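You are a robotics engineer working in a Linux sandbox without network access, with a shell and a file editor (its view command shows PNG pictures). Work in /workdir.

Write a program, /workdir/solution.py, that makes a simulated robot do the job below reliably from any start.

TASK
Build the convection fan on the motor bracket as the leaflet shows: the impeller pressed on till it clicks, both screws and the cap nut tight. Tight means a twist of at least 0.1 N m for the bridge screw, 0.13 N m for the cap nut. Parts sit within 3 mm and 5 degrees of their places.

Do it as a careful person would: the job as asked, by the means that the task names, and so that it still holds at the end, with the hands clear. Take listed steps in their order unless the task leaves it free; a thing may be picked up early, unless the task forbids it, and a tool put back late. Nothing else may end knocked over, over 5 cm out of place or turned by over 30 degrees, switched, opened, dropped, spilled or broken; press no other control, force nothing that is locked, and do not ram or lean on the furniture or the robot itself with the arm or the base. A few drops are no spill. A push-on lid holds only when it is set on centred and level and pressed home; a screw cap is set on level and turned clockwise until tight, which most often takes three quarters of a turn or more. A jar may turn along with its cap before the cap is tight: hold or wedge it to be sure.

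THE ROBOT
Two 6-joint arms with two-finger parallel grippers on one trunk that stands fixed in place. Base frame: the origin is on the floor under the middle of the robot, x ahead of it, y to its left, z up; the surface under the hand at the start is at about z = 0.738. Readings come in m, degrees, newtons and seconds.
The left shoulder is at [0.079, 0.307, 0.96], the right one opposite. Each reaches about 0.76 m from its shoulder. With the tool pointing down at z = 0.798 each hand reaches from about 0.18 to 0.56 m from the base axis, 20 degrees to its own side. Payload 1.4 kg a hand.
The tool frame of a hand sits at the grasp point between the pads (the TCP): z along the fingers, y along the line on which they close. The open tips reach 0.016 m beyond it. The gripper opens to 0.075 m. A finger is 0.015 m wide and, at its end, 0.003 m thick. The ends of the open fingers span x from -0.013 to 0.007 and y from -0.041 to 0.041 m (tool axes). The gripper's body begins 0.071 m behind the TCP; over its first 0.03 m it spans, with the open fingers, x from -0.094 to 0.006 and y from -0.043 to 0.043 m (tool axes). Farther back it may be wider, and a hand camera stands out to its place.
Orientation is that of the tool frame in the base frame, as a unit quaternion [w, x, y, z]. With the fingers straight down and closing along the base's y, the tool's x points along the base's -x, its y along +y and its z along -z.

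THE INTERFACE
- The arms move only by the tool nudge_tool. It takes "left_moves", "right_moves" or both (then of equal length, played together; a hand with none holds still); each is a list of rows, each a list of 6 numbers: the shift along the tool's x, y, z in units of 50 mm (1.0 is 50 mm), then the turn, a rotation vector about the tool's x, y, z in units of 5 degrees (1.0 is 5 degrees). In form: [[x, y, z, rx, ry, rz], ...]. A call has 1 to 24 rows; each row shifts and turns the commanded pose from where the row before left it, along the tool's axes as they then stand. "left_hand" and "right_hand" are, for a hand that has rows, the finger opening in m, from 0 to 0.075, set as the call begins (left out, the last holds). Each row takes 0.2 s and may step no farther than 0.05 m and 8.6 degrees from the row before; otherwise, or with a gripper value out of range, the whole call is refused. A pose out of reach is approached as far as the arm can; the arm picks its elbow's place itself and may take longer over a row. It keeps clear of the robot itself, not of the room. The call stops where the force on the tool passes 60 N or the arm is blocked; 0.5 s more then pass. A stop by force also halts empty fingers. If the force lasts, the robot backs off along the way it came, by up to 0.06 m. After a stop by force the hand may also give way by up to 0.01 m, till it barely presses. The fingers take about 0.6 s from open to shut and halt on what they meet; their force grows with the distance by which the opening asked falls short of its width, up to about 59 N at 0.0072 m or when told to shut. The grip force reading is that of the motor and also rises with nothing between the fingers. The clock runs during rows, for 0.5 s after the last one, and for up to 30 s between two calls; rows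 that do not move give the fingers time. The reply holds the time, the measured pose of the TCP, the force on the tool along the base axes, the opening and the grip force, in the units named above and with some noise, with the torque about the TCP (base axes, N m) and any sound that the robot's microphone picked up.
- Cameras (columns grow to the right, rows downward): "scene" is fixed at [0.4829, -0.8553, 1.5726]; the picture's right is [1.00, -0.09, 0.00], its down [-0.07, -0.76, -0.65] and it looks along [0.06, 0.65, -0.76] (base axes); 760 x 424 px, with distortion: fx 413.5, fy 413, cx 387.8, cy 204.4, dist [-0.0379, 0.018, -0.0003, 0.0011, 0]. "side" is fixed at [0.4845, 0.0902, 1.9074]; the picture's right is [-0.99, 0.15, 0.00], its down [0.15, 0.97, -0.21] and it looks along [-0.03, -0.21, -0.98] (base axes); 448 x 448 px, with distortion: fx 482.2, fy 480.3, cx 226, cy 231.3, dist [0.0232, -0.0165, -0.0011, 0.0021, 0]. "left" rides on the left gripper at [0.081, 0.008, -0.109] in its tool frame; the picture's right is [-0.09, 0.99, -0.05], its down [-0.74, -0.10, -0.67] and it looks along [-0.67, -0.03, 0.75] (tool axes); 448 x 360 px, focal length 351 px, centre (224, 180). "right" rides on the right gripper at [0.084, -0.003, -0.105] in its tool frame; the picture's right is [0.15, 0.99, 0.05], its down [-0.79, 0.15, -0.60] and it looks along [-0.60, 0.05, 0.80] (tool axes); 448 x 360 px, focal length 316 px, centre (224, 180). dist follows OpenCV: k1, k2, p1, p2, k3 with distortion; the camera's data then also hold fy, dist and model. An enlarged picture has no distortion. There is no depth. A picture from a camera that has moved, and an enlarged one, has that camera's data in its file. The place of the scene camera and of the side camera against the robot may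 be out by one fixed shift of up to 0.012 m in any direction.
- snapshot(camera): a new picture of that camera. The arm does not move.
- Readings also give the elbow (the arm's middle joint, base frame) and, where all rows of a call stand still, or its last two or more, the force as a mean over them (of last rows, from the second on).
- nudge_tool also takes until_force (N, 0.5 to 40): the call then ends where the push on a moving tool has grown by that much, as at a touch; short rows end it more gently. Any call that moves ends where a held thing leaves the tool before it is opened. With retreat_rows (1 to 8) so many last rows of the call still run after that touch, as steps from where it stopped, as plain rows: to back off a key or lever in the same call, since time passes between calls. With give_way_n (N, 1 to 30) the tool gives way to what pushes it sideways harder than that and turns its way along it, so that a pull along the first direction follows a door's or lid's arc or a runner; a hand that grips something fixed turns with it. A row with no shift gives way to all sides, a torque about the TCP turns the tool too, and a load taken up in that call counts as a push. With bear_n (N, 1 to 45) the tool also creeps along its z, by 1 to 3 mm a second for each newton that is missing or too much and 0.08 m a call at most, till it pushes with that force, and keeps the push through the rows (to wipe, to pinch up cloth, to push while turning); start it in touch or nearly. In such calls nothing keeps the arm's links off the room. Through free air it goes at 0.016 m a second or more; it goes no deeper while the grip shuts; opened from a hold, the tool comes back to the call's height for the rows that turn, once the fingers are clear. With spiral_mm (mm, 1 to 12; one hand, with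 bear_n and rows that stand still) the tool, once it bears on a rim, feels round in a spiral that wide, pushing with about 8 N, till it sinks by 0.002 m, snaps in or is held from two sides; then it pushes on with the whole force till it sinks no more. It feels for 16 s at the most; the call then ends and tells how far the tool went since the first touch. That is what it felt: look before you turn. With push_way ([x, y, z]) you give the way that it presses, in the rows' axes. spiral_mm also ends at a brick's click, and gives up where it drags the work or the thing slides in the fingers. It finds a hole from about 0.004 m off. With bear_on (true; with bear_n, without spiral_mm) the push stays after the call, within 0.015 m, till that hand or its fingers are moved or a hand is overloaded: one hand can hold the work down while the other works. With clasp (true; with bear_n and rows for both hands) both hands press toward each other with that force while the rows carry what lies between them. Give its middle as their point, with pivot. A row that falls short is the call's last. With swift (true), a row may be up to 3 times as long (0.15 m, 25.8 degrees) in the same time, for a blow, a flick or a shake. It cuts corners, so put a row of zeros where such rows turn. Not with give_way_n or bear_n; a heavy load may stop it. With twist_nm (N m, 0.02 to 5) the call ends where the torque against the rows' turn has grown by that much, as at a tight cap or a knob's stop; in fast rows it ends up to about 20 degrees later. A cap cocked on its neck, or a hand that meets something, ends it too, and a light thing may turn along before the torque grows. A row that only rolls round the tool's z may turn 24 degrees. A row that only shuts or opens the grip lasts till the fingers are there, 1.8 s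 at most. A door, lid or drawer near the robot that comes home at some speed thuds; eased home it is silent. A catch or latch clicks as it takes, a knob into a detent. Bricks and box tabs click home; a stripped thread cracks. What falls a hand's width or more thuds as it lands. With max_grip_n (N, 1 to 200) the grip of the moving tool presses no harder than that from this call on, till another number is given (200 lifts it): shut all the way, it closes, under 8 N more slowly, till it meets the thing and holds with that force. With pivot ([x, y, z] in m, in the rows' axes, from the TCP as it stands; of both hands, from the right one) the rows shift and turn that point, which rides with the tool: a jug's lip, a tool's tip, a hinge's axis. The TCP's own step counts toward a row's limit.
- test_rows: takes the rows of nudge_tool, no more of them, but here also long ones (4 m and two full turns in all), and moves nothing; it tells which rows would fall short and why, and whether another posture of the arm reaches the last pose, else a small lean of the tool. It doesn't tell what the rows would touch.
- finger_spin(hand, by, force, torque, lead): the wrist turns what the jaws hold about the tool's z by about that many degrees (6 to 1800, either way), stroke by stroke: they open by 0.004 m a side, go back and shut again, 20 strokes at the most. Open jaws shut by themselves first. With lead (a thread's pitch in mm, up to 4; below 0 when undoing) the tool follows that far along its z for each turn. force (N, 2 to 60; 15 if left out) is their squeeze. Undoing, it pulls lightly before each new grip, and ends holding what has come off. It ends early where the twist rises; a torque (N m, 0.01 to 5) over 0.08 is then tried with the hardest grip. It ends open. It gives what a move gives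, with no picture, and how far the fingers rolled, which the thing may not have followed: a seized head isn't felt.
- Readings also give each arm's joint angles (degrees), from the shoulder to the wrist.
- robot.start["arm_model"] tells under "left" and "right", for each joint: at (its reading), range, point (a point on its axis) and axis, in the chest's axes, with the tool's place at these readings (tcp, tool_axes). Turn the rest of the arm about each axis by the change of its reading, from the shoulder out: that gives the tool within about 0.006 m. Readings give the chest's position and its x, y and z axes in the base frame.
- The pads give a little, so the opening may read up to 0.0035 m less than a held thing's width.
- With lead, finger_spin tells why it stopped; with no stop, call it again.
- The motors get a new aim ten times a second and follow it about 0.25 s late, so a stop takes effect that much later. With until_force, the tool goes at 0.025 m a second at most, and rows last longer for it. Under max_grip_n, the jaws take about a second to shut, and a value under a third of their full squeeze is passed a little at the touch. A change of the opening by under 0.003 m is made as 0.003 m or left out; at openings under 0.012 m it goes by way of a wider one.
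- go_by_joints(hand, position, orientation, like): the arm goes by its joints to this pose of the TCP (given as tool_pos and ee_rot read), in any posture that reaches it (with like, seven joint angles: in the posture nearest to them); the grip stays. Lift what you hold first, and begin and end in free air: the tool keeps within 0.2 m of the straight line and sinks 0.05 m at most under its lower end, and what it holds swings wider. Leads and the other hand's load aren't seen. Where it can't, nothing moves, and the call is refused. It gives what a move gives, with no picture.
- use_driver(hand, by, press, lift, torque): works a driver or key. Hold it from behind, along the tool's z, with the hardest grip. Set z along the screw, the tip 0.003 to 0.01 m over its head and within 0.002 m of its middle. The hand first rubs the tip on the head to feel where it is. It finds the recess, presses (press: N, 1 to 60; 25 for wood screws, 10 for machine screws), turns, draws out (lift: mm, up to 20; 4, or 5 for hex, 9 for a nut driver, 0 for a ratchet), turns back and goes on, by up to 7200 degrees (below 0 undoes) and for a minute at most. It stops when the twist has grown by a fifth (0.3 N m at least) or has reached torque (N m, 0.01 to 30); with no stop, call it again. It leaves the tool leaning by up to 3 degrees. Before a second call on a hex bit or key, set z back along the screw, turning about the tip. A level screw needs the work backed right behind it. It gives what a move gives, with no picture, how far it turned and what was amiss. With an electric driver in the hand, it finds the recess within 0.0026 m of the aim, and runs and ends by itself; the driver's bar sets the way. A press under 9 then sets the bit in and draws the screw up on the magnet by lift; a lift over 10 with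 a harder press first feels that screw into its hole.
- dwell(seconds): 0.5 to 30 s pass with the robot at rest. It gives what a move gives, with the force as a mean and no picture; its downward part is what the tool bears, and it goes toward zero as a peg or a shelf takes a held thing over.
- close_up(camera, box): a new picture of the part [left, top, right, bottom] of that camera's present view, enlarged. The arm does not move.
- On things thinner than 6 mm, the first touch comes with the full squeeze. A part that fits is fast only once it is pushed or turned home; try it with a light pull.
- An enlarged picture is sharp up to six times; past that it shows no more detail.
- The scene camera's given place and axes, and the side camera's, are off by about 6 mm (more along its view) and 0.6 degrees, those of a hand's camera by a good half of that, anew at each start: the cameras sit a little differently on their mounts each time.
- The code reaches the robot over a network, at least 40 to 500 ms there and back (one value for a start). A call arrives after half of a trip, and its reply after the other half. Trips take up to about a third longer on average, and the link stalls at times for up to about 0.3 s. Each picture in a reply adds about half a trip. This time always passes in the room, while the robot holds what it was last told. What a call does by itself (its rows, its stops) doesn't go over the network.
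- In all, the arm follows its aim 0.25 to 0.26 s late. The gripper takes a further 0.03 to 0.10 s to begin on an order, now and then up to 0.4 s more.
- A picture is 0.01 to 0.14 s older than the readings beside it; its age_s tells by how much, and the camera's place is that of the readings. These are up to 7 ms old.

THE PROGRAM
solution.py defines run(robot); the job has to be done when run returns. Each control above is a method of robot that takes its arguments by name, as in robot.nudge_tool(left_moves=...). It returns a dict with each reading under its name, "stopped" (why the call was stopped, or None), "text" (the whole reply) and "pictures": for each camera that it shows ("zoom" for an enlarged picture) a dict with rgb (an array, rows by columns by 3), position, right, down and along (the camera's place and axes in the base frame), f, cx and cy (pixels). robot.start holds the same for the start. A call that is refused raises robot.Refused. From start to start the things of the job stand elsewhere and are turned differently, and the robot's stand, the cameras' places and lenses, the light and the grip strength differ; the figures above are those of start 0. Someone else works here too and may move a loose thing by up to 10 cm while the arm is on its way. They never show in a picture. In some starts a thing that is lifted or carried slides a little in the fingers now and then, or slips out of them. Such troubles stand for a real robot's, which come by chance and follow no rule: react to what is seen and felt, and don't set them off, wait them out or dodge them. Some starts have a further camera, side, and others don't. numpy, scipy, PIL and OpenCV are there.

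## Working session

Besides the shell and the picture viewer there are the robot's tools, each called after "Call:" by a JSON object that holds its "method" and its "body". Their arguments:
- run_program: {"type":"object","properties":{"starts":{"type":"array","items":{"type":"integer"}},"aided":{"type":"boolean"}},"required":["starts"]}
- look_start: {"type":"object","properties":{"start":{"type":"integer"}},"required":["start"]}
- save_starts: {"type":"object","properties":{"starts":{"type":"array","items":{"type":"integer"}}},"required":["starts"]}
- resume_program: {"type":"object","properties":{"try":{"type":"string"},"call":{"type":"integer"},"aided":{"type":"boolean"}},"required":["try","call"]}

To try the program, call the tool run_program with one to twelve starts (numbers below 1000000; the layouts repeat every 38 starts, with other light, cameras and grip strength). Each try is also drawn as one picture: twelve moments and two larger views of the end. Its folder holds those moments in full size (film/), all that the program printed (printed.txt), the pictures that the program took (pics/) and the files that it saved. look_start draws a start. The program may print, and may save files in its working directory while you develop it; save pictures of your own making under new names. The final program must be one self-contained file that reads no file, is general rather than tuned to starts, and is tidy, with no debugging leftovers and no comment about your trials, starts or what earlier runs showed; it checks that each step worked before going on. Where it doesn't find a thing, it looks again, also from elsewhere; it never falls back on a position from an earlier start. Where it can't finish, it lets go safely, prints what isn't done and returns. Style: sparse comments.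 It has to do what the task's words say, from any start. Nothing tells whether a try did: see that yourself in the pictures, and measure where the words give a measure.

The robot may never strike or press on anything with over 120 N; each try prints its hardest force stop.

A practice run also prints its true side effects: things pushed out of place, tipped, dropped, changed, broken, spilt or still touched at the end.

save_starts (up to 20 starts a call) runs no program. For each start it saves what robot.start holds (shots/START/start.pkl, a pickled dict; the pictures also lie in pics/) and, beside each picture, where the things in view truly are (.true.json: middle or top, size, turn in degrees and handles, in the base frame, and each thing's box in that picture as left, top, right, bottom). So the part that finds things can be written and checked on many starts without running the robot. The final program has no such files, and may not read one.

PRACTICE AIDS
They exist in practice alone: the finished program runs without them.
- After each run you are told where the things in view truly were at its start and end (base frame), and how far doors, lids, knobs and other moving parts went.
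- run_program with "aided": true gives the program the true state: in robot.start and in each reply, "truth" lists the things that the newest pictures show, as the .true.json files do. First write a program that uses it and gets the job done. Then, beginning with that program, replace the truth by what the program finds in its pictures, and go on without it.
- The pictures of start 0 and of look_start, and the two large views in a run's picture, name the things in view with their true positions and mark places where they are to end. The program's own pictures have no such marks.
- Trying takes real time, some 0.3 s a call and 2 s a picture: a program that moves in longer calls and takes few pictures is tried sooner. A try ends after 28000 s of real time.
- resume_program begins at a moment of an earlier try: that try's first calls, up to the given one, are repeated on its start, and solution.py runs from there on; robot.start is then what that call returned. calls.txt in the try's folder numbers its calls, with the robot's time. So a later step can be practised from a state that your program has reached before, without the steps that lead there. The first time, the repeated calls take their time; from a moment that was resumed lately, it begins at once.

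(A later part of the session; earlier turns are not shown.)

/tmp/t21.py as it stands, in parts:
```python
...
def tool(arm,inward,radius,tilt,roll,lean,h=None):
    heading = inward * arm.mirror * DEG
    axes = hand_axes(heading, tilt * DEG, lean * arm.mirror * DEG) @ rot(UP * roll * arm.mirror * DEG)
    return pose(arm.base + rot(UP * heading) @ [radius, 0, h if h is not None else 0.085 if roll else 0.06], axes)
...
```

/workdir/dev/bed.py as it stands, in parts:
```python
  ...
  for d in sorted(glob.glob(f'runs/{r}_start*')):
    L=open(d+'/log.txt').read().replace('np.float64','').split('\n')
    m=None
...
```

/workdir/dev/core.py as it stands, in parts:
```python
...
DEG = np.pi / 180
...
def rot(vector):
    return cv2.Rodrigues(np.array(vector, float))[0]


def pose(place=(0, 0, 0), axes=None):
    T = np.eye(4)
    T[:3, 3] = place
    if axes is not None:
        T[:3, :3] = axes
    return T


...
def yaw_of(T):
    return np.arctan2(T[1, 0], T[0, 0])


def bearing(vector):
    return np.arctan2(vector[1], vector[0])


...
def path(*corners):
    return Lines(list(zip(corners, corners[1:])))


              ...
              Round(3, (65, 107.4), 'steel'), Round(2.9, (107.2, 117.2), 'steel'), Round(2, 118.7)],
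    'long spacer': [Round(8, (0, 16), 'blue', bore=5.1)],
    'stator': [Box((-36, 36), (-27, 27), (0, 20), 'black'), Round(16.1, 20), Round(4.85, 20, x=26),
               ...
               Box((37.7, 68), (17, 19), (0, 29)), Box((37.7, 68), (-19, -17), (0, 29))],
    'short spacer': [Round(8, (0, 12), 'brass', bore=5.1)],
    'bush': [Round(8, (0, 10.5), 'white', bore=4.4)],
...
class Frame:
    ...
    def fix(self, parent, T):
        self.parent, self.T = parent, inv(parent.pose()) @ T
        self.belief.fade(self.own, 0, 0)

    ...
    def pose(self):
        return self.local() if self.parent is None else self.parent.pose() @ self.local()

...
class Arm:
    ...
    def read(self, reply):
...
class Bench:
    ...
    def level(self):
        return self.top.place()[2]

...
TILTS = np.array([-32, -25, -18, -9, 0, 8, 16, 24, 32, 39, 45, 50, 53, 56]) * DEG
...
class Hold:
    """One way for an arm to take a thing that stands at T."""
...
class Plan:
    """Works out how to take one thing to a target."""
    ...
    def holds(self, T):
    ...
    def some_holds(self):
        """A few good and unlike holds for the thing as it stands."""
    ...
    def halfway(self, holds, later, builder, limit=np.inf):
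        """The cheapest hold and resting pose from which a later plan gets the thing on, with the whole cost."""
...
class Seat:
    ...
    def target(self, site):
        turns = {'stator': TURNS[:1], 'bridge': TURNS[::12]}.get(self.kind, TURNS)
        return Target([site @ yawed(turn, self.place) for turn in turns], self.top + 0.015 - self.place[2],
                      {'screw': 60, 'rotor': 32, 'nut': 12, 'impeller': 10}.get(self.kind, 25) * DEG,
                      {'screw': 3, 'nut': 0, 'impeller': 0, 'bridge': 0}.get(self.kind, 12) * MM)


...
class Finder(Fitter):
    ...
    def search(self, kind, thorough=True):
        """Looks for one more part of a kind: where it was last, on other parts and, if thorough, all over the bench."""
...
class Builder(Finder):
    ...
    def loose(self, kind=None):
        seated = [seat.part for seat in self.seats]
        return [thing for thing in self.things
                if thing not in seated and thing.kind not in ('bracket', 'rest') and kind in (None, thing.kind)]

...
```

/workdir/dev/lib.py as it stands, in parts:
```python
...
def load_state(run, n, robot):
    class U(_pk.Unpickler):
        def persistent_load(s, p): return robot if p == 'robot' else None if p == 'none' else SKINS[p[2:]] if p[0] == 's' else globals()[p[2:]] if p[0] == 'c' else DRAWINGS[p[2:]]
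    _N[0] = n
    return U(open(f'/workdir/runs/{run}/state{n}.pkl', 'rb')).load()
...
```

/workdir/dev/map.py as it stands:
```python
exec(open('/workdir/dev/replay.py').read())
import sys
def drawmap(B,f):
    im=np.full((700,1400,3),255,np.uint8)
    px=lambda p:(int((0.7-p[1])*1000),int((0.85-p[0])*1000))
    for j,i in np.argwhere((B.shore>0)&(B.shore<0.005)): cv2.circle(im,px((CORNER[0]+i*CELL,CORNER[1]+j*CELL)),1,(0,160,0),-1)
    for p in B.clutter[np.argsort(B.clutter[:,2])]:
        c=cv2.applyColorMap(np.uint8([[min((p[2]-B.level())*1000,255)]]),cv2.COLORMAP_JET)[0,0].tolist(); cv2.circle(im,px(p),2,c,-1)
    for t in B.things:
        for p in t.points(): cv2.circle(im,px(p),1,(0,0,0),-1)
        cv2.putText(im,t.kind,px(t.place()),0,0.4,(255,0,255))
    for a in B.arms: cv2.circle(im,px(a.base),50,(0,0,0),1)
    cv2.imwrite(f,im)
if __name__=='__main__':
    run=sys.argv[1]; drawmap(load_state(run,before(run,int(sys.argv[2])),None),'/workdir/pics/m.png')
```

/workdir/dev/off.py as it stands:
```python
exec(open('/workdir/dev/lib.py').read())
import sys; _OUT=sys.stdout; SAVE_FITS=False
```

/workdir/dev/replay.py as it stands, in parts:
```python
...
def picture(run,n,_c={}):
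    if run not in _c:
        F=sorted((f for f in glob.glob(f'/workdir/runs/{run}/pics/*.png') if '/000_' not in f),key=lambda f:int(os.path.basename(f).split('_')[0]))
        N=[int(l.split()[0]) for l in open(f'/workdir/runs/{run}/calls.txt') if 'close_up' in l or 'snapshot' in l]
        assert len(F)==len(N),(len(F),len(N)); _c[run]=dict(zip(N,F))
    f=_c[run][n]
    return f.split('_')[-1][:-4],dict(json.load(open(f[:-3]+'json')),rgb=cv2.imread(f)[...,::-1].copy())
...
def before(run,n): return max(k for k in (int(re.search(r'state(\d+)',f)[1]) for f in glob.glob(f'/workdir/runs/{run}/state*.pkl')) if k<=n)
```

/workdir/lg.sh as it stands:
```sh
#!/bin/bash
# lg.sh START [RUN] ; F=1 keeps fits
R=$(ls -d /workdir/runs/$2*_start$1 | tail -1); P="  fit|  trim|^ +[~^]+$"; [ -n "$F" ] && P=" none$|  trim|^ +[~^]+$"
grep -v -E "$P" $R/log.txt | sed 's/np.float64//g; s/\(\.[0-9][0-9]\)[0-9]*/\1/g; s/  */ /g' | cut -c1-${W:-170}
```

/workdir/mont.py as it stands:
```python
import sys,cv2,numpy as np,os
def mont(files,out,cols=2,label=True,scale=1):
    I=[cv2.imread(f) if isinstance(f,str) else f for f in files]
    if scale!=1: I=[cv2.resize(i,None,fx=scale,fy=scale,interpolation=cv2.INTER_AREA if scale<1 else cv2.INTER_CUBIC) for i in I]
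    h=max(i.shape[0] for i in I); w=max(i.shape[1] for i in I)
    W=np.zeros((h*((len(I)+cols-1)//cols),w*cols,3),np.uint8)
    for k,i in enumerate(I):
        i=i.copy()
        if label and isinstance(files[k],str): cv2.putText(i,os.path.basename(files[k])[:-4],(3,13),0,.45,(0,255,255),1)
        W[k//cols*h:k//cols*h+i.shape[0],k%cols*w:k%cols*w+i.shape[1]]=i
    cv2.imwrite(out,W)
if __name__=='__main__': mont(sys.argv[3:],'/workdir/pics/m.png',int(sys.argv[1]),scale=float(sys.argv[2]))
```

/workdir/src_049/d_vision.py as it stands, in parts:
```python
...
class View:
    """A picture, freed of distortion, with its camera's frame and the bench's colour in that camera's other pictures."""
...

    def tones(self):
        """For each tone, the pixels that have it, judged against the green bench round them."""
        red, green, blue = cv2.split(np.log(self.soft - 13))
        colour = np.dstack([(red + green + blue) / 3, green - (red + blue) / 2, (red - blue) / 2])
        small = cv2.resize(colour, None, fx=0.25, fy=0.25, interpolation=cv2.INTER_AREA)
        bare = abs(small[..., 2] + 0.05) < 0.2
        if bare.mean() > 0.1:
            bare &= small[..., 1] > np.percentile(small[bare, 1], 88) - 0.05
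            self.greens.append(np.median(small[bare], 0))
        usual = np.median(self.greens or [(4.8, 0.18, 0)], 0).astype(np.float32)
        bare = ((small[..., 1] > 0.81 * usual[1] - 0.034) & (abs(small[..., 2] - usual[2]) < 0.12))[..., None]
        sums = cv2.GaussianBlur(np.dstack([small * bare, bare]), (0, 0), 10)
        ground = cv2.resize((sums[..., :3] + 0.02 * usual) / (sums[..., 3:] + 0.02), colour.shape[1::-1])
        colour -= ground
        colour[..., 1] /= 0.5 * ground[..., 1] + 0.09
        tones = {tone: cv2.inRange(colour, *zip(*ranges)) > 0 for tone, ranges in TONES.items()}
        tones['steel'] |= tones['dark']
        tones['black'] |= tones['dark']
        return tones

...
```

```bash
cd /workdir; cat > /tmp/t52.py <<'E'
exec(open('/workdir/dev/replay.py').read()); SAVE_FITS=False
import inspect
src=open('/workdir/src/d_vision.py').read(); a=src.index('    def tones(self):'); b=src.index("        tones = {tone: cv2.inRange")
import textwrap
exec(textwrap.dedent(src[a:b]).replace('def tones','def comps')+'    return colour\n')
for d in sorted(glob.glob('/workdir/runs/04[1489]_start*')):
    run=os.path.basename(d); L=open(d+'/log.txt').read().split('\n')
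    try: B=load_state(run,before(run,300),None)
    except Exception as e: print(run,'x',e); continue
    out=[]
    for kind in ('nut','short spacer','stator','washer','long spacer'):
        ks=[(int(l.split()[0][1:]),l.split()[2]) for l in L if re.search(r' fit \w+ %s +score 0.[6789]'%kind,re.sub(' +',' ',l)) and int(l.split()[0][1:])<130]
        vals=[]
        calls={int(l.split()[0]):l for l in open(d+'/calls.txt') if l.split() and l.split()[0].isdigit()}
        for k,cam in [k for k in sorted(set(ks)) if 'close_up' in calls[k[0]]][:3]:
            v=View(picture(run,k)[1],B.cameras[cam],list(B.greens[cam]))
            col=comps(v); h,w=col.shape[:2]
            yy,xx=np.mgrid[:h,:w]; m=((xx-w/2)**2+(yy-h/2)**2<(h*(.4 if kind=='stator' else .25))**2)&((col[...,2]>0.17) if kind[0]!='l' else col[...,2]<-0.1)
            if m.sum()>200: vals.append('%s%.1f/%.2f'%(cam[:2],np.median(col[m][:,1]),np.median(col[m][:,2])))
        out.append(kind[:2]+' '+' '.join(vals[:3 if kind[:2] in('nu','sh') else 2 if kind[0]=='w' else 1]))
    print(run[9:],' | '.join(out))
E
python3 /tmp/t52.py
```

```text
20 nu sc2.3/0.58 si1.6/0.65 | sh sc1.2/0.51 sc3.1/0.59 si1.2/0.54 | st sc0.3/0.67 | wa sc-0.6/0.42 si-0.5/0.37 | lo sc-1.2/-0.31
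21 nu sc2.1/0.73 si2.2/0.66 | sh sc1.5/0.62 sc1.3/0.62 si1.2/0.52 | st sc-0.5/0.59 | wa sc-0.6/0.48 si-0.7/0.38 | lo si-1.3/-0.26
22 nu sc0.1/0.54 ri0.1/0.51 | sh sc0.9/0.50 sc0.6/0.52 si0.8/0.57 | st sc-0.1/0.74 | wa sc-0.6/0.31 si-0.5/0.35 | lo sc-1.1/-0.30
23 nu sc0.8/0.62 si1.0/0.63 | sh sc0.9/0.62 sc-0.0/0.70 si1.2/0.60 | st sc0.1/0.98 | wa sc-0.6/0.34 si-0.7/0.31 | lo sc-1.6/-0.37
24 nu sc1.2/0.69 si1.2/0.68 | sh sc1.5/0.54 sc1.8/0.70 si1.1/0.60 | st sc0.6/0.89 | wa sc-0.3/0.44 si-0.3/0.43 | lo sc-0.9/-0.42
25 nu sc0.8/0.53 si0.6/0.54 | sh sc-0.5/0.38 sc1.2/0.50 si-0.5/0.43 | st sc-1.1/0.58 | wa sc-0.6/0.29 si-0.6/0.31 | lo sc-0.8/-0.42
26 nu sc1.0/0.64 le1.0/0.67 | sh sc1.1/0.52 sc1.0/0.51 le0.9/0.53 | st le1.0/0.93 | wa sc-0.6/0.29 ri-0.7/0.31 | lo sc-1.0/-0.29
27 nu sc1.4/0.77 le1.5/0.84 | sh sc0.3/0.53 sc-0.3/0.43 si-0.0/0.50 | st sc-1.2/0.47 | wa sc-0.5/0.45 si-0.5/0.43 | lo le-0.7/-0.34
28 nu sc0.1/0.58 si0.1/0.58 | sh sc0.1/0.59 sc0.5/0.59 si0.2/0.69 | st sc-0.7/0.64 | wa sc-0.9/0.27 si-1.0/0.29 | lo sc-0.9/-0.47
29 nu sc0.3/0.52 si0.2/0.55 | sh sc1.1/0.60 sc1.1/0.58 si0.6/0.49 | st sc-1.2/0.46 | wa sc-0.9/0.34 si-1.0/0.37 | lo sc-1.0/-0.28
30 nu sc0.7/0.62 si0.7/0.66 | sh sc2.0/0.81 sc1.8/0.78 si1.2/0.65 | st sc-0.8/0.26 | wa sc-0.3/0.38 si-0.3/0.36 | lo sc-1.2/-0.51
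31 nu sc0.6/0.56 si0.7/0.55 | sh sc0.7/0.56 sc0.6/0.56 si0.7/0.59 | st sc-0.3/0.68 | wa sc-0.3/0.46 si-0.3/0.42 | lo sc-0.6/-0.34
40 nu si1.8/0.67 | sh si-1.5/0.43 si2.4/0.70 le3.7/0.65 | st si-0.9/0.69 | wa  | lo sc-1.7/-0.43
41 nu si0.9/0.57 le0.8/0.53 | sh sc1.1/0.46 sc1.0/0.46 si0.3/0.45 | st sc-0.9/0.42 | wa sc-0.8/0.32 si-0.8/0.33 | lo sc-1.2/-0.28
42 nu sc0.7/0.62 si0.8/0.68 | sh sc1.6/0.72 sc1.3/0.65 si2.3/0.77 | st le-0.4/0.41 | wa sc-0.5/0.38 si-0.5/0.37 | lo sc-1.0/-0.34
43 nu sc0.5/0.57 le0.6/0.57 | sh sc1.2/0.61 sc1.3/0.61 le1.2/0.52 | st le-2.1/0.69 | wa sc-0.9/0.43 ri-1.4/0.47 | lo sc-1.4/-0.38
44 nu si1.3/0.57 le1.3/0.55 | sh si0.0/0.64 si0.1/0.55 le-0.5/0.62 | st sc-0.5/0.37 | wa si-0.7/0.34 le-0.9/0.40 | lo sc-0.9/-0.30
45 nu sc0.5/0.61 si0.5/0.63 | sh sc0.5/0.50 sc0.5/0.49 si-0.0/0.44 | st sc-0.5/0.46 | wa sc-0.9/0.30 si-0.8/0.27 | lo sc-0.6/-0.34
46 nu sc0.3/0.54 si1.0/0.57 | sh sc0.8/0.61 sc0.7/0.49 si1.5/0.67 | st si-0.5/0.35 | wa sc-0.3/0.38 si-0.4/0.39 | lo sc-0.9/-0.33
54 nu le0.2/0.45 le0.1/0.44 le0.2/0.49 | sh le0.5/0.37 le0.5/0.37 le0.3/0.35 | st le-1.0/0.48 | wa le-0.8/0.30 le-0.8/0.30 | lo le-0.9/-0.34
58 nu sc1.0/0.58 si0.9/0.54 | sh sc1.0/0.58 sc0.8/0.62 si1.3/0.67 | st sc1.0/0.95 | wa sc-0.6/0.33 si-0.6/0.36 | lo sc-1.2/-0.27
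62 nu sc0.5/0.53 si0.6/0.61 | sh sc0.8/0.66 sc1.0/0.59 si1.4/0.57 | st le-0.8/0.33 | wa sc-0.9/0.36 si-0.9/0.29 | lo sc-0.8/-0.43
66 nu sc1.2/0.66 le1.2/0.67 | sh sc0.4/0.41 sc-0.3/0.49 le0.6/0.47 | st sc0.3/0.83 | wa sc-1.0/0.29 le-1.0/0.34 | lo sc-1.4/-0.23
69 nu sc0.6/0.59 si0.6/0.58 | sh sc0.4/0.46 sc0.3/0.50 si0.6/0.51 | st sc-0.2/0.71 | wa sc-1.0/0.39 si-1.0/0.36 | lo sc-0.9/-0.29
47 nu sc0.2/0.54 si0.2/0.65 | sh sc0.6/0.64 sc0.7/0.65 si1.2/0.73 | st sc-2.0/0.70 | wa sc-0.6/0.33 si-0.6/0.39 | lo sc-1.0/-0.30
50 nu sc1.9/0.69 ri1.9/0.70 | sh sc0.8/0.40 sc0.4/0.45 si0.6/0.47 | st sc-0.2/0.63 | wa sc-1.0/0.26 si-1.1/0.30 | lo sc-1.6/-0.22
51 nu sc1.1/0.67 si1.0/0.70 | sh sc1.8/0.73 sc2.0/0.71 si1.0/0.58 | st si0.4/0.91 | wa sc-1.0/0.35 si-0.9/0.31 | lo sc-1.2/-0.42
53 nu si1.1/0.67 | sh sc1.6/0.62 sc-0.3/0.41 si0.9/0.60 | st sc-0.3/0.56 | wa sc-0.7/0.36 si-0.7/0.30 | lo sc-1.0/-0.41
55 nu sc0.2/0.47 si0.2/0.48 | sh sc-0.1/0.47 sc1.2/0.57 si1.7/0.59 | st sc0.1/0.69 | wa sc-0.3/0.28 si-0.4/0.33 | lo sc-1.4/-0.31
56 nu sc1.0/0.77 le1.1/0.75 | sh sc1.1/0.60 sc1.1/0.60 le1.1/0.56 | st le-1.1/0.65 | wa sc-0.6/0.35 | lo sc-1.1/-0.39
57 nu sc2.0/0.63 si1.9/0.66 | sh sc0.6/0.65 le1.5/0.57 le0.8/0.49 | st sc1.5/0.86 | wa sc-0.7/0.32 le-1.1/0.38 | lo sc-0.9/-0.31
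59 nu sc0.9/0.56 ri1.0/0.56 | sh sc0.9/0.51 sc1.1/0.52 si1.3/0.52 | st sc-0.2/0.62 | wa sc-0.4/0.40 le-0.8/0.42 | lo sc-1.5/-0.29
60 nu sc0.0/0.46 si-0.0/0.44 | sh sc0.4/0.49 si0.2/0.46 si0.1/0.39 | st si-0.9/0.62 | wa sc-1.1/0.25 le-1.1/0.28 | lo sc-1.0/-0.41
61 nu sc1.1/0.65 si1.1/0.68 | sh sc0.6/0.44 sc-1.1/0.45 si0.3/0.43 | st sc-0.6/0.67 | wa sc-0.4/0.42 si-0.4/0.43 | lo sc-1.3/-0.27
63 nu sc1.3/0.61 si1.2/0.63 | sh sc0.9/0.53 sc-0.2/0.46 si1.2/0.70 | st sc-0.4/0.65 | wa sc-0.4/0.36 si-0.4/0.36 | lo sc-0.1/-0.38
64 nu sc2.8/0.77 le2.7/0.77 | sh sc1.5/0.69 sc1.1/0.64 le1.8/0.66 | st le-0.9/0.30 | wa sc-0.1/0.44 ri-0.7/0.57 | lo sc-0.7/-0.32
65 nu sc0.3/0.64 le0.4/0.59 | sh sc-0.3/0.41 sc0.4/0.53 si-0.3/0.46 | st sc0.0/0.76 | wa sc-0.4/0.41 si-0.3/0.48 | lo sc-0.8/-0.27
67 nu le-0.4/0.48 | sh sc0.3/0.41 si0.2/0.38 | st si-2.2/0.48 | wa sc-1.0/0.28 si-1.1/0.28 | lo si-1.4/-0.38
68 nu sc0.8/0.58 si0.8/0.56 | sh sc0.6/0.51 sc0.7/0.54 si0.5/0.50 | st sc-0.5/0.67 | wa sc-0.6/0.38 si-0.6/0.38 | lo sc-0.8/-0.41
76 nu sc2.0/0.78 si1.8/0.83 ri1.8/0.83 | sh sc0.5/0.43 sc0.8/0.54 si-0.4/0.42 | st sc-0.3/0.68 | wa sc-0.5/0.40 si-0.4/0.44 | lo sc-1.0/-0.26
77 nu sc2.1/0.80 si2.2/0.71 | sh sc-0.5/0.46 sc0.5/0.53 si0.4/0.49 | st sc-0.9/0.67 | wa sc-0.6/0.35 le-0.7/0.38 | lo sc-0.6/-0.36
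78 nu sc1.2/0.59 ri0.7/0.59 | sh sc1.5/0.57 sc1.4/0.57 le1.0/0.51 | st sc-0.2/0.32 | wa sc-0.5/0.38 le-0.5/0.43 | lo sc-0.9/-0.30
79 nu sc3.2/0.80 le3.5/0.83 | sh sc2.4/0.66 sc2.2/0.64 sc2.4/0.61 | st sc1.1/0.95 | wa sc-0.7/0.37 si-0.6/0.37 | lo sc-1.6/-0.36
80 nu sc2.2/0.71 si2.2/0.79 ri2.1/0.80 | sh sc1.7/0.54 sc1.6/0.57 si1.6/0.53 | st sc-0.4/0.71 | wa sc-0.5/0.33 si-0.5/0.33 | lo sc-1.3/-0.30
81 nu si0.4/0.52 le0.6/0.53 | sh si0.6/0.48 si0.6/0.47 si0.8/0.46 | st le-1.4/0.61 | wa si-0.8/0.23 | lo sc-1.1/-0.42
82 nu sc1.3/0.59 si0.8/0.59 | sh sc-0.2/0.31 sc0.6/0.39 sc-0.4/0.35 | st sc-0.4/0.31 | wa sc-0.6/0.24 si-0.8/0.28 | lo sc-0.6/-0.31
83 nu si0.9/0.60 | sh si0.8/0.49 si0.9/0.50 | st si-1.7/0.59 | wa si-1.1/0.29 le-1.1/0.28 | lo sc-0.1/-0.38
84 nu sc0.4/0.54 si0.3/0.55 | sh sc0.9/0.55 sc1.1/0.53 si0.8/0.51 | st si-0.7/0.29 | wa sc-0.5/0.33 si-0.5/0.37 | lo sc-1.4/-0.36
```

```bash
cd /workdir; python3 dev/map.py 049_start67 1176 >/dev/null; cp pics/m.png /tmp/map67.png; python3 mont.py 3 1 runs/049_start67/f1400.jpg runs/049_start67/f1398.jpg runs/049_start67/f1191.jpg; ./lg.sh 67 049 | grep -E "FOUND|rest" | head -30; grep -i -E "rest|block" runs/049_start67/printed.txt | head
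```

```text
#9 FOUND impeller [ 617.52 -341.24 746.71] 1.0 None [([596, -342, 756], 93.0, 0)]
#17 FOUND rotor [621.81 -99.02 797.42] 1.0 None [([600, -99, 807], 67.0, 0)]
#19 FOUND washer [635.93 26.32 752.44] 1.0 None [([615, 24, 762], -124.0, 0)]
#20 FOUND short spacer [ 569.37 -140.88 744.48] 1.0 None [([548, -142, 753], -37.0, 0), ([294, -238, 753], 82.0, 0)]
#26 FOUND screw [677.04 161.4 742.88] 0.2 None [([619, -23, 752], 74.0, 76), ([656, 158, 752], -48.0, 76)]
#27 FOUND screw [639.77 -19.72 742.93] 0.2 None [([619, -23, 752], 74.0, 76), ([656, 158, 752], -48.0, 76)]
#75 FOUND bracket [478.6 -44.86 769.69] 1.0 None [([467, -50, 776], -99.0, 0)]
#76 FOUND disc [ 393.74 -165.23 744.67] 1.0 None [([383, -170, 753], -26.0, 0)]
#77 FOUND bridge [372.86 24.84 743.16] 1.0 None [([362, 19, 752], 49.0, 0)]
#81 FOUND bush [377.8 -65.24 743.91] 1.0 None [([367, -71, 753], 128.0, 0)]
#82 FOUND collar [ 294.84 -167.58 744.63] 1.0 None [([285, -173, 753], -33.0, 0)]
#85 FOUND stator [430.07 198.14 753.53] 1.0 None [([420, 190, 762], -77.0, 0)]
#89 FOUND long spacer [410.51 348.35 747. ] 1.0 None [([400, 339, 755], 36.0, 0), ([243, -385, 755], 119.0, 0)]
#96 FOUND long spacer [ 250.86 -382.47 749.52] 1.0 None [([400, 339, 755], 36.0, 0), ([243, -385, 755], 119.0, 0)]
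#150 shifted rest False
#221 FOUND short spacer [ 296.97 -238.35 749.1 ] 1.0 None [([548, -142, 753], -37.0, 0), ([294, -238, 753], 82.0, 0)]
#237 FOUND nut [ 324.55 -101.46 749.53] 1.0 None [([320, -101, 756], -96.0, 0)]
#447 FOUND short spacer [ 361.9 -211.91 749.16] 1.0 None [([548, -142, 753], -37.0, 0), ([358, -211, 753], 81.0, 0)]
#1400 FOUND nut [ 241.6 -101.52 755.84] -0.0 None [([282, -117, 756], -91.0, 0)]
#1413 FOUND nut [ 286.79 -113.43 752.97] -1.0 None [([282, -117, 756], -91.0, 0)]
```

View /workdir/pics/m.png

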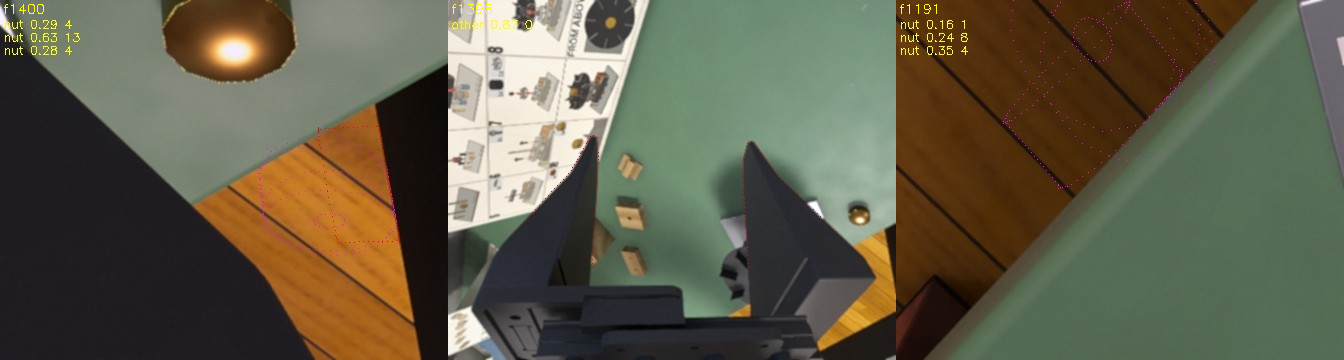

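```bash
cd /workdir; for d in runs/03[5-9]_start* runs/04*_start*; do [ -f $d/log.txt ] && grep -H " confirm " $d/log.txt | sed 's/np.float64//g; s/  */ /g' | awk '{n=NF; s=$(n-5); if (s>=0.68 && $(n-2)=="False" && $(n-1)<0.2 && $(n-4)>0.7) print}' | sed 's/runs.//; s/.log.txt//; s/\(\.[0-9][0-9]\)[0-9]*/\1/g' | head -3; done | head -50; for d in runs/04[1489]_start*; do echo -n "${d##*start}:$(grep -m1 -E ' site ' $d/log.txt | cut -d' ' -f1) "; done
```

```text
049_start67:#112 confirm left nut [ 321.44 -100.3 744.59] 0.84 1.00 102 False 0.00 True
049_start67:#141 confirm left nut [ 323.21 -100.97 745.4 ] 0.89 1.00 91 False 0.00 True
049_start67:#210 confirm right nut [ 323.39 -101.57 744.97] 0.88 1.00 98 False 0.00 True
049_start68:#30 confirm scene rotor [309.44 133.43 735.93] 0.83 1.00 247 False 0.00 True
049_start78:#10 confirm scene bridge [ 407.86 -140.4 734.86] 0.74 1.00 239 False 0.00 True
049_start83:#24 confirm scene collar [346.53 -95.1 746.03] 0.95 1.00 102 False 0.00 True
049_start83:#52 confirm scene collar [ 347.97 -103.02 743.46] 0.95 1.00 99 False 0.00 True
049_start83:#78 confirm scene collar [ 347.37 -100.11 743.8 ] 0.96 1.00 101 False 0.00 True
20:#160 21:#152 22:#102 23:#115 24:#117 25:#118 26:#120 27:#144 28:#108 29:#105 30:#121 31:#127 40:#190 41:#147 42:#152 43:#146 44:#173 45:#133 46:#106 54:#274 58:#117 62:#126 66:#97 69:#143 47:#101 50:#109 51:#162 53:#153 55:#116 56:#229 57:#134 59:#113 60:#146 61:#109 63:#350 64:#138 65:#105 67:#244 68:#125 76:#100 77:#109 78:#113 79:#100 80:#107 81:#175 82:#115 83:#209 84:#103 
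```

```bash
cd /workdir; for p in "54 044" "56 048" "63 048" "83 049" "40 044" "44 044" "81 049" "51 048" "20 041"; do set -- $p; echo "== $p"; ./lg.sh $1 $2 | awk '/ site /{exit} {print}' | grep -E "SEARCH|FOUND" | awk -F'[# ]' '$2>95' | cut -c1-150; done
```

```text
== 54 044
#135 SEARCH screw [] True [([383, 57, 735], -73.0, 76), ([408, 344, 735], -5.0, 76)]
== 56 048
#97 FOUND rotor [ 648.23 -185.34 804.06] 1.0 None [([650, -185, 807], 54.0, 0)]
#98 FOUND short spacer [426.85 15.51 751.13] 1.0 None [([429, 13, 754], 74.0, 0), ([355, -371, 754], -87.0, 0)]
#99 FOUND bush [ 520.96 -313.23 750.37] 1.0 None [([524, -315, 753], 138.0, 0)]
#100 FOUND screw [519.87 -78.64 749.6 ] 0.2 None [([523, -81, 752], 5.0, 76), ([431, -38, 761], 11.0, 76)]
#223 SEARCH screw [] True [([523, -81, 752], 5.0, 76), ([431, -38, 761], 11.0, 76)]
#227 FOUND screw [431.1 -38.82 758.87] 0.2 bridge [([523, -81, 752], 5.0, 76), ([431, -38, 761], 11.0, 76)]
== 63 048
#143 SEARCH screw [] True [([484, 456, 742], -10.0, 76), ([277, 256, 742], -143.0, 76)]
#194 FOUND screw [358.84 207.84 759.14] 0.2 stator [([484, 456, 742], -10.0, 76), ([277, 256, 742], -143.0, 76)]
== 83 049
#96 FOUND washer [544.57 -35.42 754.23] 1.0 None [([557, -29, 764], 107.0, 0)]
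#97 FOUND long spacer [464.33 -5.05 748.25] 1.0 None [([381, -134, 756], 178.0, 0), ([477, 1, 756], 55.0, 0)]
#98 FOUND short spacer [ 460.23 -234.2 746.23] 1.0 None [([474, -228, 754], 140.0, 0), ([372, -257, 754], 16.0, 0)]
#101 FOUND bush [592.58 31.01 745.49] 1.0 None [([604, 38, 753], 171.0, 0)]
#102 FOUND collar [ 354.66 -103.75 746.24] 1.0 None [([368, -98, 754], -54.0, 0)]
#107 FOUND stator [499.22 133.15 755.48] 1.0 None [([509, 140, 762], 86.0, 0)]
#113 FOUND screw [470.59 262.48 745.47] 0.2 None [([480, 269, 752], -69.0, 76), ([672, 267, 752], -122.0, 76)]
#114 FOUND screw [663.04 259.62 745.45] 0.2 None [([480, 269, 752], -69.0, 76), ([672, 267, 752], -122.0, 76)]
#116 FOUND impeller [ 537.49 -411.27 749.8 ] 1.0 None [([550, -403, 757], 116.0, 0)]
#120 FOUND short spacer [ 360.72 -264.34 746.79] 1.0 None [([474, -228, 754], 140.0, 0), ([372, -257, 754], 16.0, 0)]
#173 FOUND rotor [723.67 109.76 803.32] 1.0 None [([729, 117, 807], 14.0, 0)]
== 40 044
#103 FOUND nut [ 347.96 -302. 742.49] 1.0 None [([355, -300, 750], 153.0, 0)]
#106 FOUND short spacer [ 423.48 -358.11 742.52] 1.0 None [([386, 85, 747], 161.0, 0), ([430, -357, 747], -119.0, 0)]
#130 FOUND rotor [ 595.5 -104.32 794.33] 1.0 None [([595, -101, 801], 76.0, 0)]
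#131 FOUND washer [ 564.7 -377.58 749.37] 1.0 None [([567, -375, 756], 30.0, 0)]
#132 FOUND screw [405.96 4.16 739.85] 0.2 None [([407, 5, 746], 43.0, 76), ([631, 208, 746], 31.0, 76)]
#174 FOUND long spacer [ 313.46 -285.57 746.17] 1.0 None [([617, -285, 749], -29.0, 0), ([314, -286, 749], -164.0, 0)]
== 44 044
#99 FOUND washer [480.39 139.41 745.91] 1.0 None [([474, 129, 746], -120.0, 0)]
#100 FOUND short spacer [410.41 78.12 737.89] 1.0 None [([404, 69, 736], 176.0, 0), ([529, -33, 736], 158.0, 0)]
#101 FOUND screw [675.24 172.84 736.38] 0.2 None [([501, -86, 734], -29.0, 76), ([669, 163, 734], -156.0, 76)]
#108 FOUND rotor [ 413.5 -273.2 793.67] 1.0 None [([405, -279, 790], 22.0, 0)]
== 81 049
#99 FOUND stator [457.05 425.75 752.82] 1.0 None [([455, 412, 755], -13.0, 0)]
#122 FOUND rotor [318.17 29.71 795.09] 1.0 None [([316, 30, 800], -81.0, 0)]
#148 FOUND long spacer [334.21 -97.26 745.26] 1.0 None [([329, -99, 748], 17.0, 0), ([382, 24, 748], 166.0, 0)]
== 51 048
#127 FOUND screw [307.84 184.31 742.47] 0.2 None [([311, 179, 745], 160.0, 76), ([438, 183, 745], -61.0, 76)]
== 20 041
#132 FOUND screw [290.68 135.36 735.65] 0.2 None [([603, 92, 737], 82.0, 76), ([295, 134, 737], -147.0, 76)]
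```

```bash
cd /workdir; sed -e "s/for kind in ('nut','short spacer','stator','washer','long spacer')/for kind in ('washer',)/" -e "s/np.median(col\[m\]\[:,1\]),np.median(col\[m\]\[:,2\])/np.percentile(col[m][:,1],12),np.percentile(col[m][:,2],88)/" /tmp/t52.py > /tmp/t53.py; python3 /tmp/t53.py | tr '\n' ';'
```

```text
20 wa sc-3.9/0.49 si-3.9/0.49;21 wa sc-2.5/0.56 si-2.7/0.53;22 wa sc-2.0/0.52 si-2.0/0.53;23 wa sc-1.9/0.53 si-1.9/0.53;24 wa sc-1.7/0.58 si-1.8/0.57;25 wa sc-2.4/0.51 si-2.4/0.52;26 wa sc-2.0/0.48 ri-2.2/0.48;27 wa sc-2.1/0.57 si-2.2/0.56;28 wa sc-2.8/0.40 si-2.8/0.40;29 wa sc-1.8/0.51 si-1.8/0.51;30 wa sc-2.5/0.43 si-2.5/0.41;31 wa sc-1.8/0.69 si-1.8/0.66;40 wa ;41 wa sc-2.2/0.48 si-2.2/0.49;42 wa sc-3.2/0.50 si-3.3/0.50;43 wa sc-2.4/0.65 ri-2.5/0.64;44 wa si-2.4/0.57 le-2.5/0.59;45 wa sc-2.6/0.43 si-2.5/0.40;46 wa sc-1.3/0.55 si-1.3/0.56;54 wa le-2.0/0.44 le-2.0/0.44;58 wa sc-1.5/0.57 si-1.5/0.58;62 wa sc-2.5/0.53 si-2.6/0.52;66 wa sc-1.9/0.48 le-2.0/0.49;69 wa sc-2.2/0.55 si-2.2/0.54;47 wa sc-3.2/0.53 si-3.2/0.54;50 wa sc-2.1/0.50 si-2.1/0.51;51 wa sc-2.4/0.55 si-2.4/0.56;53 wa sc-2.8/0.61 si-2.9/0.59;55 wa sc-2.9/0.46 si-2.8/0.48;56 wa sc-3.0/0.51;57 wa sc-3.3/0.47 le-3.1/0.48;59 wa sc-2.5/0.43 le-2.5/0.44;60 wa sc-2.3/0.50 le-2.3/0.53;61 wa sc-2.4/0.47 si-2.3/0.47;63 wa sc-3.1/0.51 si-3.2/0.50;64 wa sc-1.8/0.65 ri-1.8/0.64;65 wa sc-2.9/0.56 si-2.9/0.57;67 wa sc-2.8/0.39 si-3.0/0.38;68 wa sc-2.7/0.51 si-2.6/0.51;76 wa sc-1.6/0.74 si-1.5/0.75;77 wa sc-1.8/0.72 le-1.9/0.75;78 wa sc-2.2/0.47 le-2.3/0.50;79 wa sc-2.5/0.66 si-2.4/0.65;80 wa sc-3.1/0.46 si-3.2/0.48;81 wa si-2.3/0.36;82 wa sc-1.8/0.39 si-2.0/0.42;83 wa si-2.6/0.46 le-2.6/0.45;84 wa sc-1.6/0.50 si-1.6/0.50;
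```

```bash
cd /workdir; cat > /tmp/t50.py <<'E'
exec(open('/workdir/dev/replay.py').read()); SAVE_FITS=False
import time
run='049_start81'; n=before(run,857); print(n); B=load_state(run,n,None)
t=B.loose('screw')[0]; print(B.builder.side, B.site[:3,3], yaw_of(B.site)/DEG)
s=next(s for s in B.seats if not s.done)
for p in ([0.5125,0.1143],[0.4,0.35],[0.35,0.0],[0.55,-0.1]):
    t.fix(B.top,pose([*p,B.level()+0.0164],rot([np.pi,0,0])))
    P=Plan(B,t,None); H=P.some_holds()
    print([(h.arm.side[0], round(h.tilt/DEG), round(bearing(h.tool[:3,1])/DEG), round(float(h.cost),1)) for h in H])
    A=sorted(P.holds(t.pose()),key=Hold.check)
    for side in ('left','right'):
        print(side,[(round(tilt/DEG),round(float(min([h.cost for h in A if h.tilt==tilt and h.arm.side==side],default=np.inf)),1)) for tilt in TILTS])
    t0=time.time(); print(P.halfway(H,Plan(B,t,s.target(B.site)),B.builder)[:2],time.time()-t0)
    H=[h for h in A if (h.tilt>40*DEG or h.tilt<-20*DEG) and h.cost<np.inf][:12]
    t0=time.time(); r=P.halfway(H,Plan(B,t,s.target(B.site)),B.builder); print(r[0],r[1] and r[1].tilt/DEG,time.time()-t0)
E
python3 /tmp/t50.py; grep -l "FOUND screw.* -1.0 " runs/0[34]*/log.txt
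```

```text
828
left [0.39 0.14 0.74] -124.3427046992435
[('l', 8, 60, 0.0), ('l', 0, 45, 0.0), ('l', 0, 90, 0.0), ('l', 0, 30, 0.1), ('l', 0, 105, 0.1), ('l', 16, 45, 0.1), ('r', 32, 135, 0.3), ('r', 32, 120, 0.3), ('r', 32, 150, 0.3), ('r', 32, 165, 0.4), ('r', 45, 135, 0.5), ('r', 45, 120, 0.5)]
left [(-32, 1.1), (-25, 0.7), (-18, 0.6), (-9, 0.3), (0, 0.0), (8, 0.0), (16, 0.1), (24, 0.2), (32, 0.3), (39, 0.5), (45, 0.6), (50, 3.5), (53, inf), (56, inf)]
right [(-32, inf), (-25, inf), (-18, inf), (-9, inf), (0, inf), (8, inf), (16, inf), (24, inf), (32, 0.3), (39, 0.4), (45, 0.5), (50, 0.6), (53, inf), (56, inf)]
(inf, None) 1.2152185440063477
inf None 0.3470604419708252
[('l', 0, 105, 0.0), ('l', 0, 90, 0.0), ('l', 0, 120, 0.0), ('l', 0, 135, 0.1), ('l', -18, 105, 0.1), ('l', 16, 105, 0.1)]
left [(-32, 0.5), (-25, 0.2), (-18, 0.1), (-9, 0.0), (0, 0.0), (8, 0.0), (16, 0.1), (24, 0.2), (32, 1.1), (39, 1.5), (45, 1.8), (50, 3.6), (53, inf), (56, inf)]
right [(-32, inf), (-25, inf), (-18, inf), (-9, inf), (0, inf), (8, inf), (16, inf), (24, inf), (32, inf), (39, inf), (45, inf), (50, inf), (53, inf), (56, inf)]
(inf, None) 2.4144997596740723
inf None 0.5998988151550293
[('l', 0, 45, 0.0), ('r', 0, 135, 0.0), ('l', 0, 30, 0.0), ('r', 0, 120, 0.0), ('r', 0, 150, 0.0), ('l', 0, 60, 0.0), ('l', 0, 15, 0.1), ('r', 0, 105, 0.1), ('r', 16, 135, 0.1), ('l', 16, 45, 0.1), ('r', 0, 165, 0.1), ('l', 0, 75, 0.1)]
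left [(-32, 0.7), (-25, 0.4), (-18, 0.2), (-9, 0.0), (0, 0.0), (8, 0.0), (16, 0.1), (24, 0.1), (32, 0.3), (39, 0.4), (45, 0.5), (50, 3.1), (53, inf), (56, inf)]
right [(-32, 0.8), (-25, 0.5), (-18, 0.2), (-9, 0.0), (0, 0.0), (8, 0.0), (16, 0.1), (24, 0.1), (32, 0.3), (39, 0.4), (45, 0.5), (50, 0.6), (53, inf), (56, inf)]
(inf, None) 0.3241996765136719
inf None 0.7472705841064453
[('r', 16, 105, 0.1), ('r', 16, 120, 0.1), ('r', 16, 90, 0.1), ('r', 16, 135, 0.1), ('r', 8, 75, 0.1), ('r', 8, 150, 0.2), ('l', 39, 45, 0.4), ('l', 39, 60, 0.4), ('l', 39, 30, 0.5), ('l', 39, 75, 0.5), ('l', 45, 15, 0.8), ('l', 45, 90, 0.8)]
left [(-32, inf), (-25, inf), (-18, inf), (-9, inf), (0, inf), (8, inf), (16, inf), (24, inf), (32, inf), (39, 0.4), (45, 0.5), (50, 3.1), (53, inf), (56, inf)]
right [(-32, 1.1), (-25, 0.9), (-18, 0.8), (-9, 0.7), (0, 0.5), (8, 0.1), (16, 0.1), (24, 0.1), (32, 0.3), (39, 0.4), (45, 0.5), (50, 0.6), (53, inf), (56, inf)]
(inf, None) 1.8325116634368896
4.1717608129752435 45.0 3.303063154220581
runs/039_start19/log.txt
runs/040_start38/log.txt
runs/041_start31/log.txt
runs/044_start44/log.txt
runs/049_start81/log.txt
```

```bash
cd /workdir; grep -n "def turns" -A16 src/e_belief.py; grep -n "tones(" src/*.py; grep -n "def downward" -B3 -A8 src/f_arm.py; head -5 runs/049_start81/calls.txt | cut -c1-300; cat dev/full.py; cat dev/res.py
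```

```text
95:    def turns(self, most):
96-        """Steps of turning about the vertical, as far as they make it look different; for a screw in a hole, of leaning."""
97-        up, step = self.pose()[2, :3], np.clip(6 * MM / self.size, 5 * DEG, 15 * DEG)
98-        if most and self.kind == 'screw' and up[2] > 0.97:
99-            leans = [[0, 0, 0]] + [rot(UP * k * 30 * DEG)[0] * 22 * DEG for k in range(12)]
100-            return [pose(self.middle / 3, rot(lean)) @ pose(-self.middle / 3) for lean in leans]
101-        n = int(round(min(most, SYMMETRY.get(self.kind, 0) / 2 if abs(up[2]) > 0.97 else np.pi) / step))
102-        return [pose(self.middle, rot(up * k * step)) @ pose(-self.middle) for k in range(-n, n + 1)]
103-
104-
src/d_vision.py:72:    def tones(self):
src/g_world.py:38:    return tone_share(view, view.tones(), apply(view.frame.pose() @ T, points), names)
src/k_find.py:31:        bare = cv2.erode(cv2.medianBlur(view.tones()['bench'].astype(np.uint8), 3), None)
src/k_find.py:160:        tones = {tone: mask | known if tone == 'bench' else mask & ~known for tone, mask in view.tones().items()}
181-                break
182-            self.follow([np.clip(self.q + step * (effect >= tolerance), LOWEST, HIGHEST)])
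183-
184:    def downward(self, point):
185-        """The shoulder's turn that lowers a point of the tool by a metre, and the way that the point goes with it."""
186-        way = jacobian(self.q, self.base, point)[:3, 1]
187-        return np.eye(6)[1] / -way[2], way / -way[2]
188-
189-    def rise(self, height, step):
190-        route = [self.q]
191-        line = self.line(self.pose(), pose(UP * height) @ self.pose(), step)
192-        for q in line:
1 0.9 s go_by_joints
2 1.9 s go_by_joints
3 6.0 s nudge_tool
4 10.8 s nudge_tool
5 11.1 s close_up
LIMIT = 7000
def main(robot):
    global KEEP
    KEEP = False
    import os
    say('cwd', os.getcwd(), list(robot.start['pictures']))
    if int(robot.start['left_tool_pos'][0] * 1e4) % 5 == 0: robot.start['pictures'].pop('side', None); say('NO SIDE')
    B = Builder(robot)
    try: B.build(); say('DONE')
    except (Trouble, robot.Refused) as e: say('GAVE UP', e, _tb.format_exc()); print('GAVE UP', e)
    B.persist(B.finish)
    audit(B, robot)
def main(robot):
    global KEEP
    KEEP = False
    B = load_state('044_start43', 1224, robot)
    try: B.build(); say('DONE')
    except (Trouble, robot.Refused) as e: say('GAVE UP', e, _tb.format_exc()); print('GAVE UP', e)
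    B.persist(B.finish)
```

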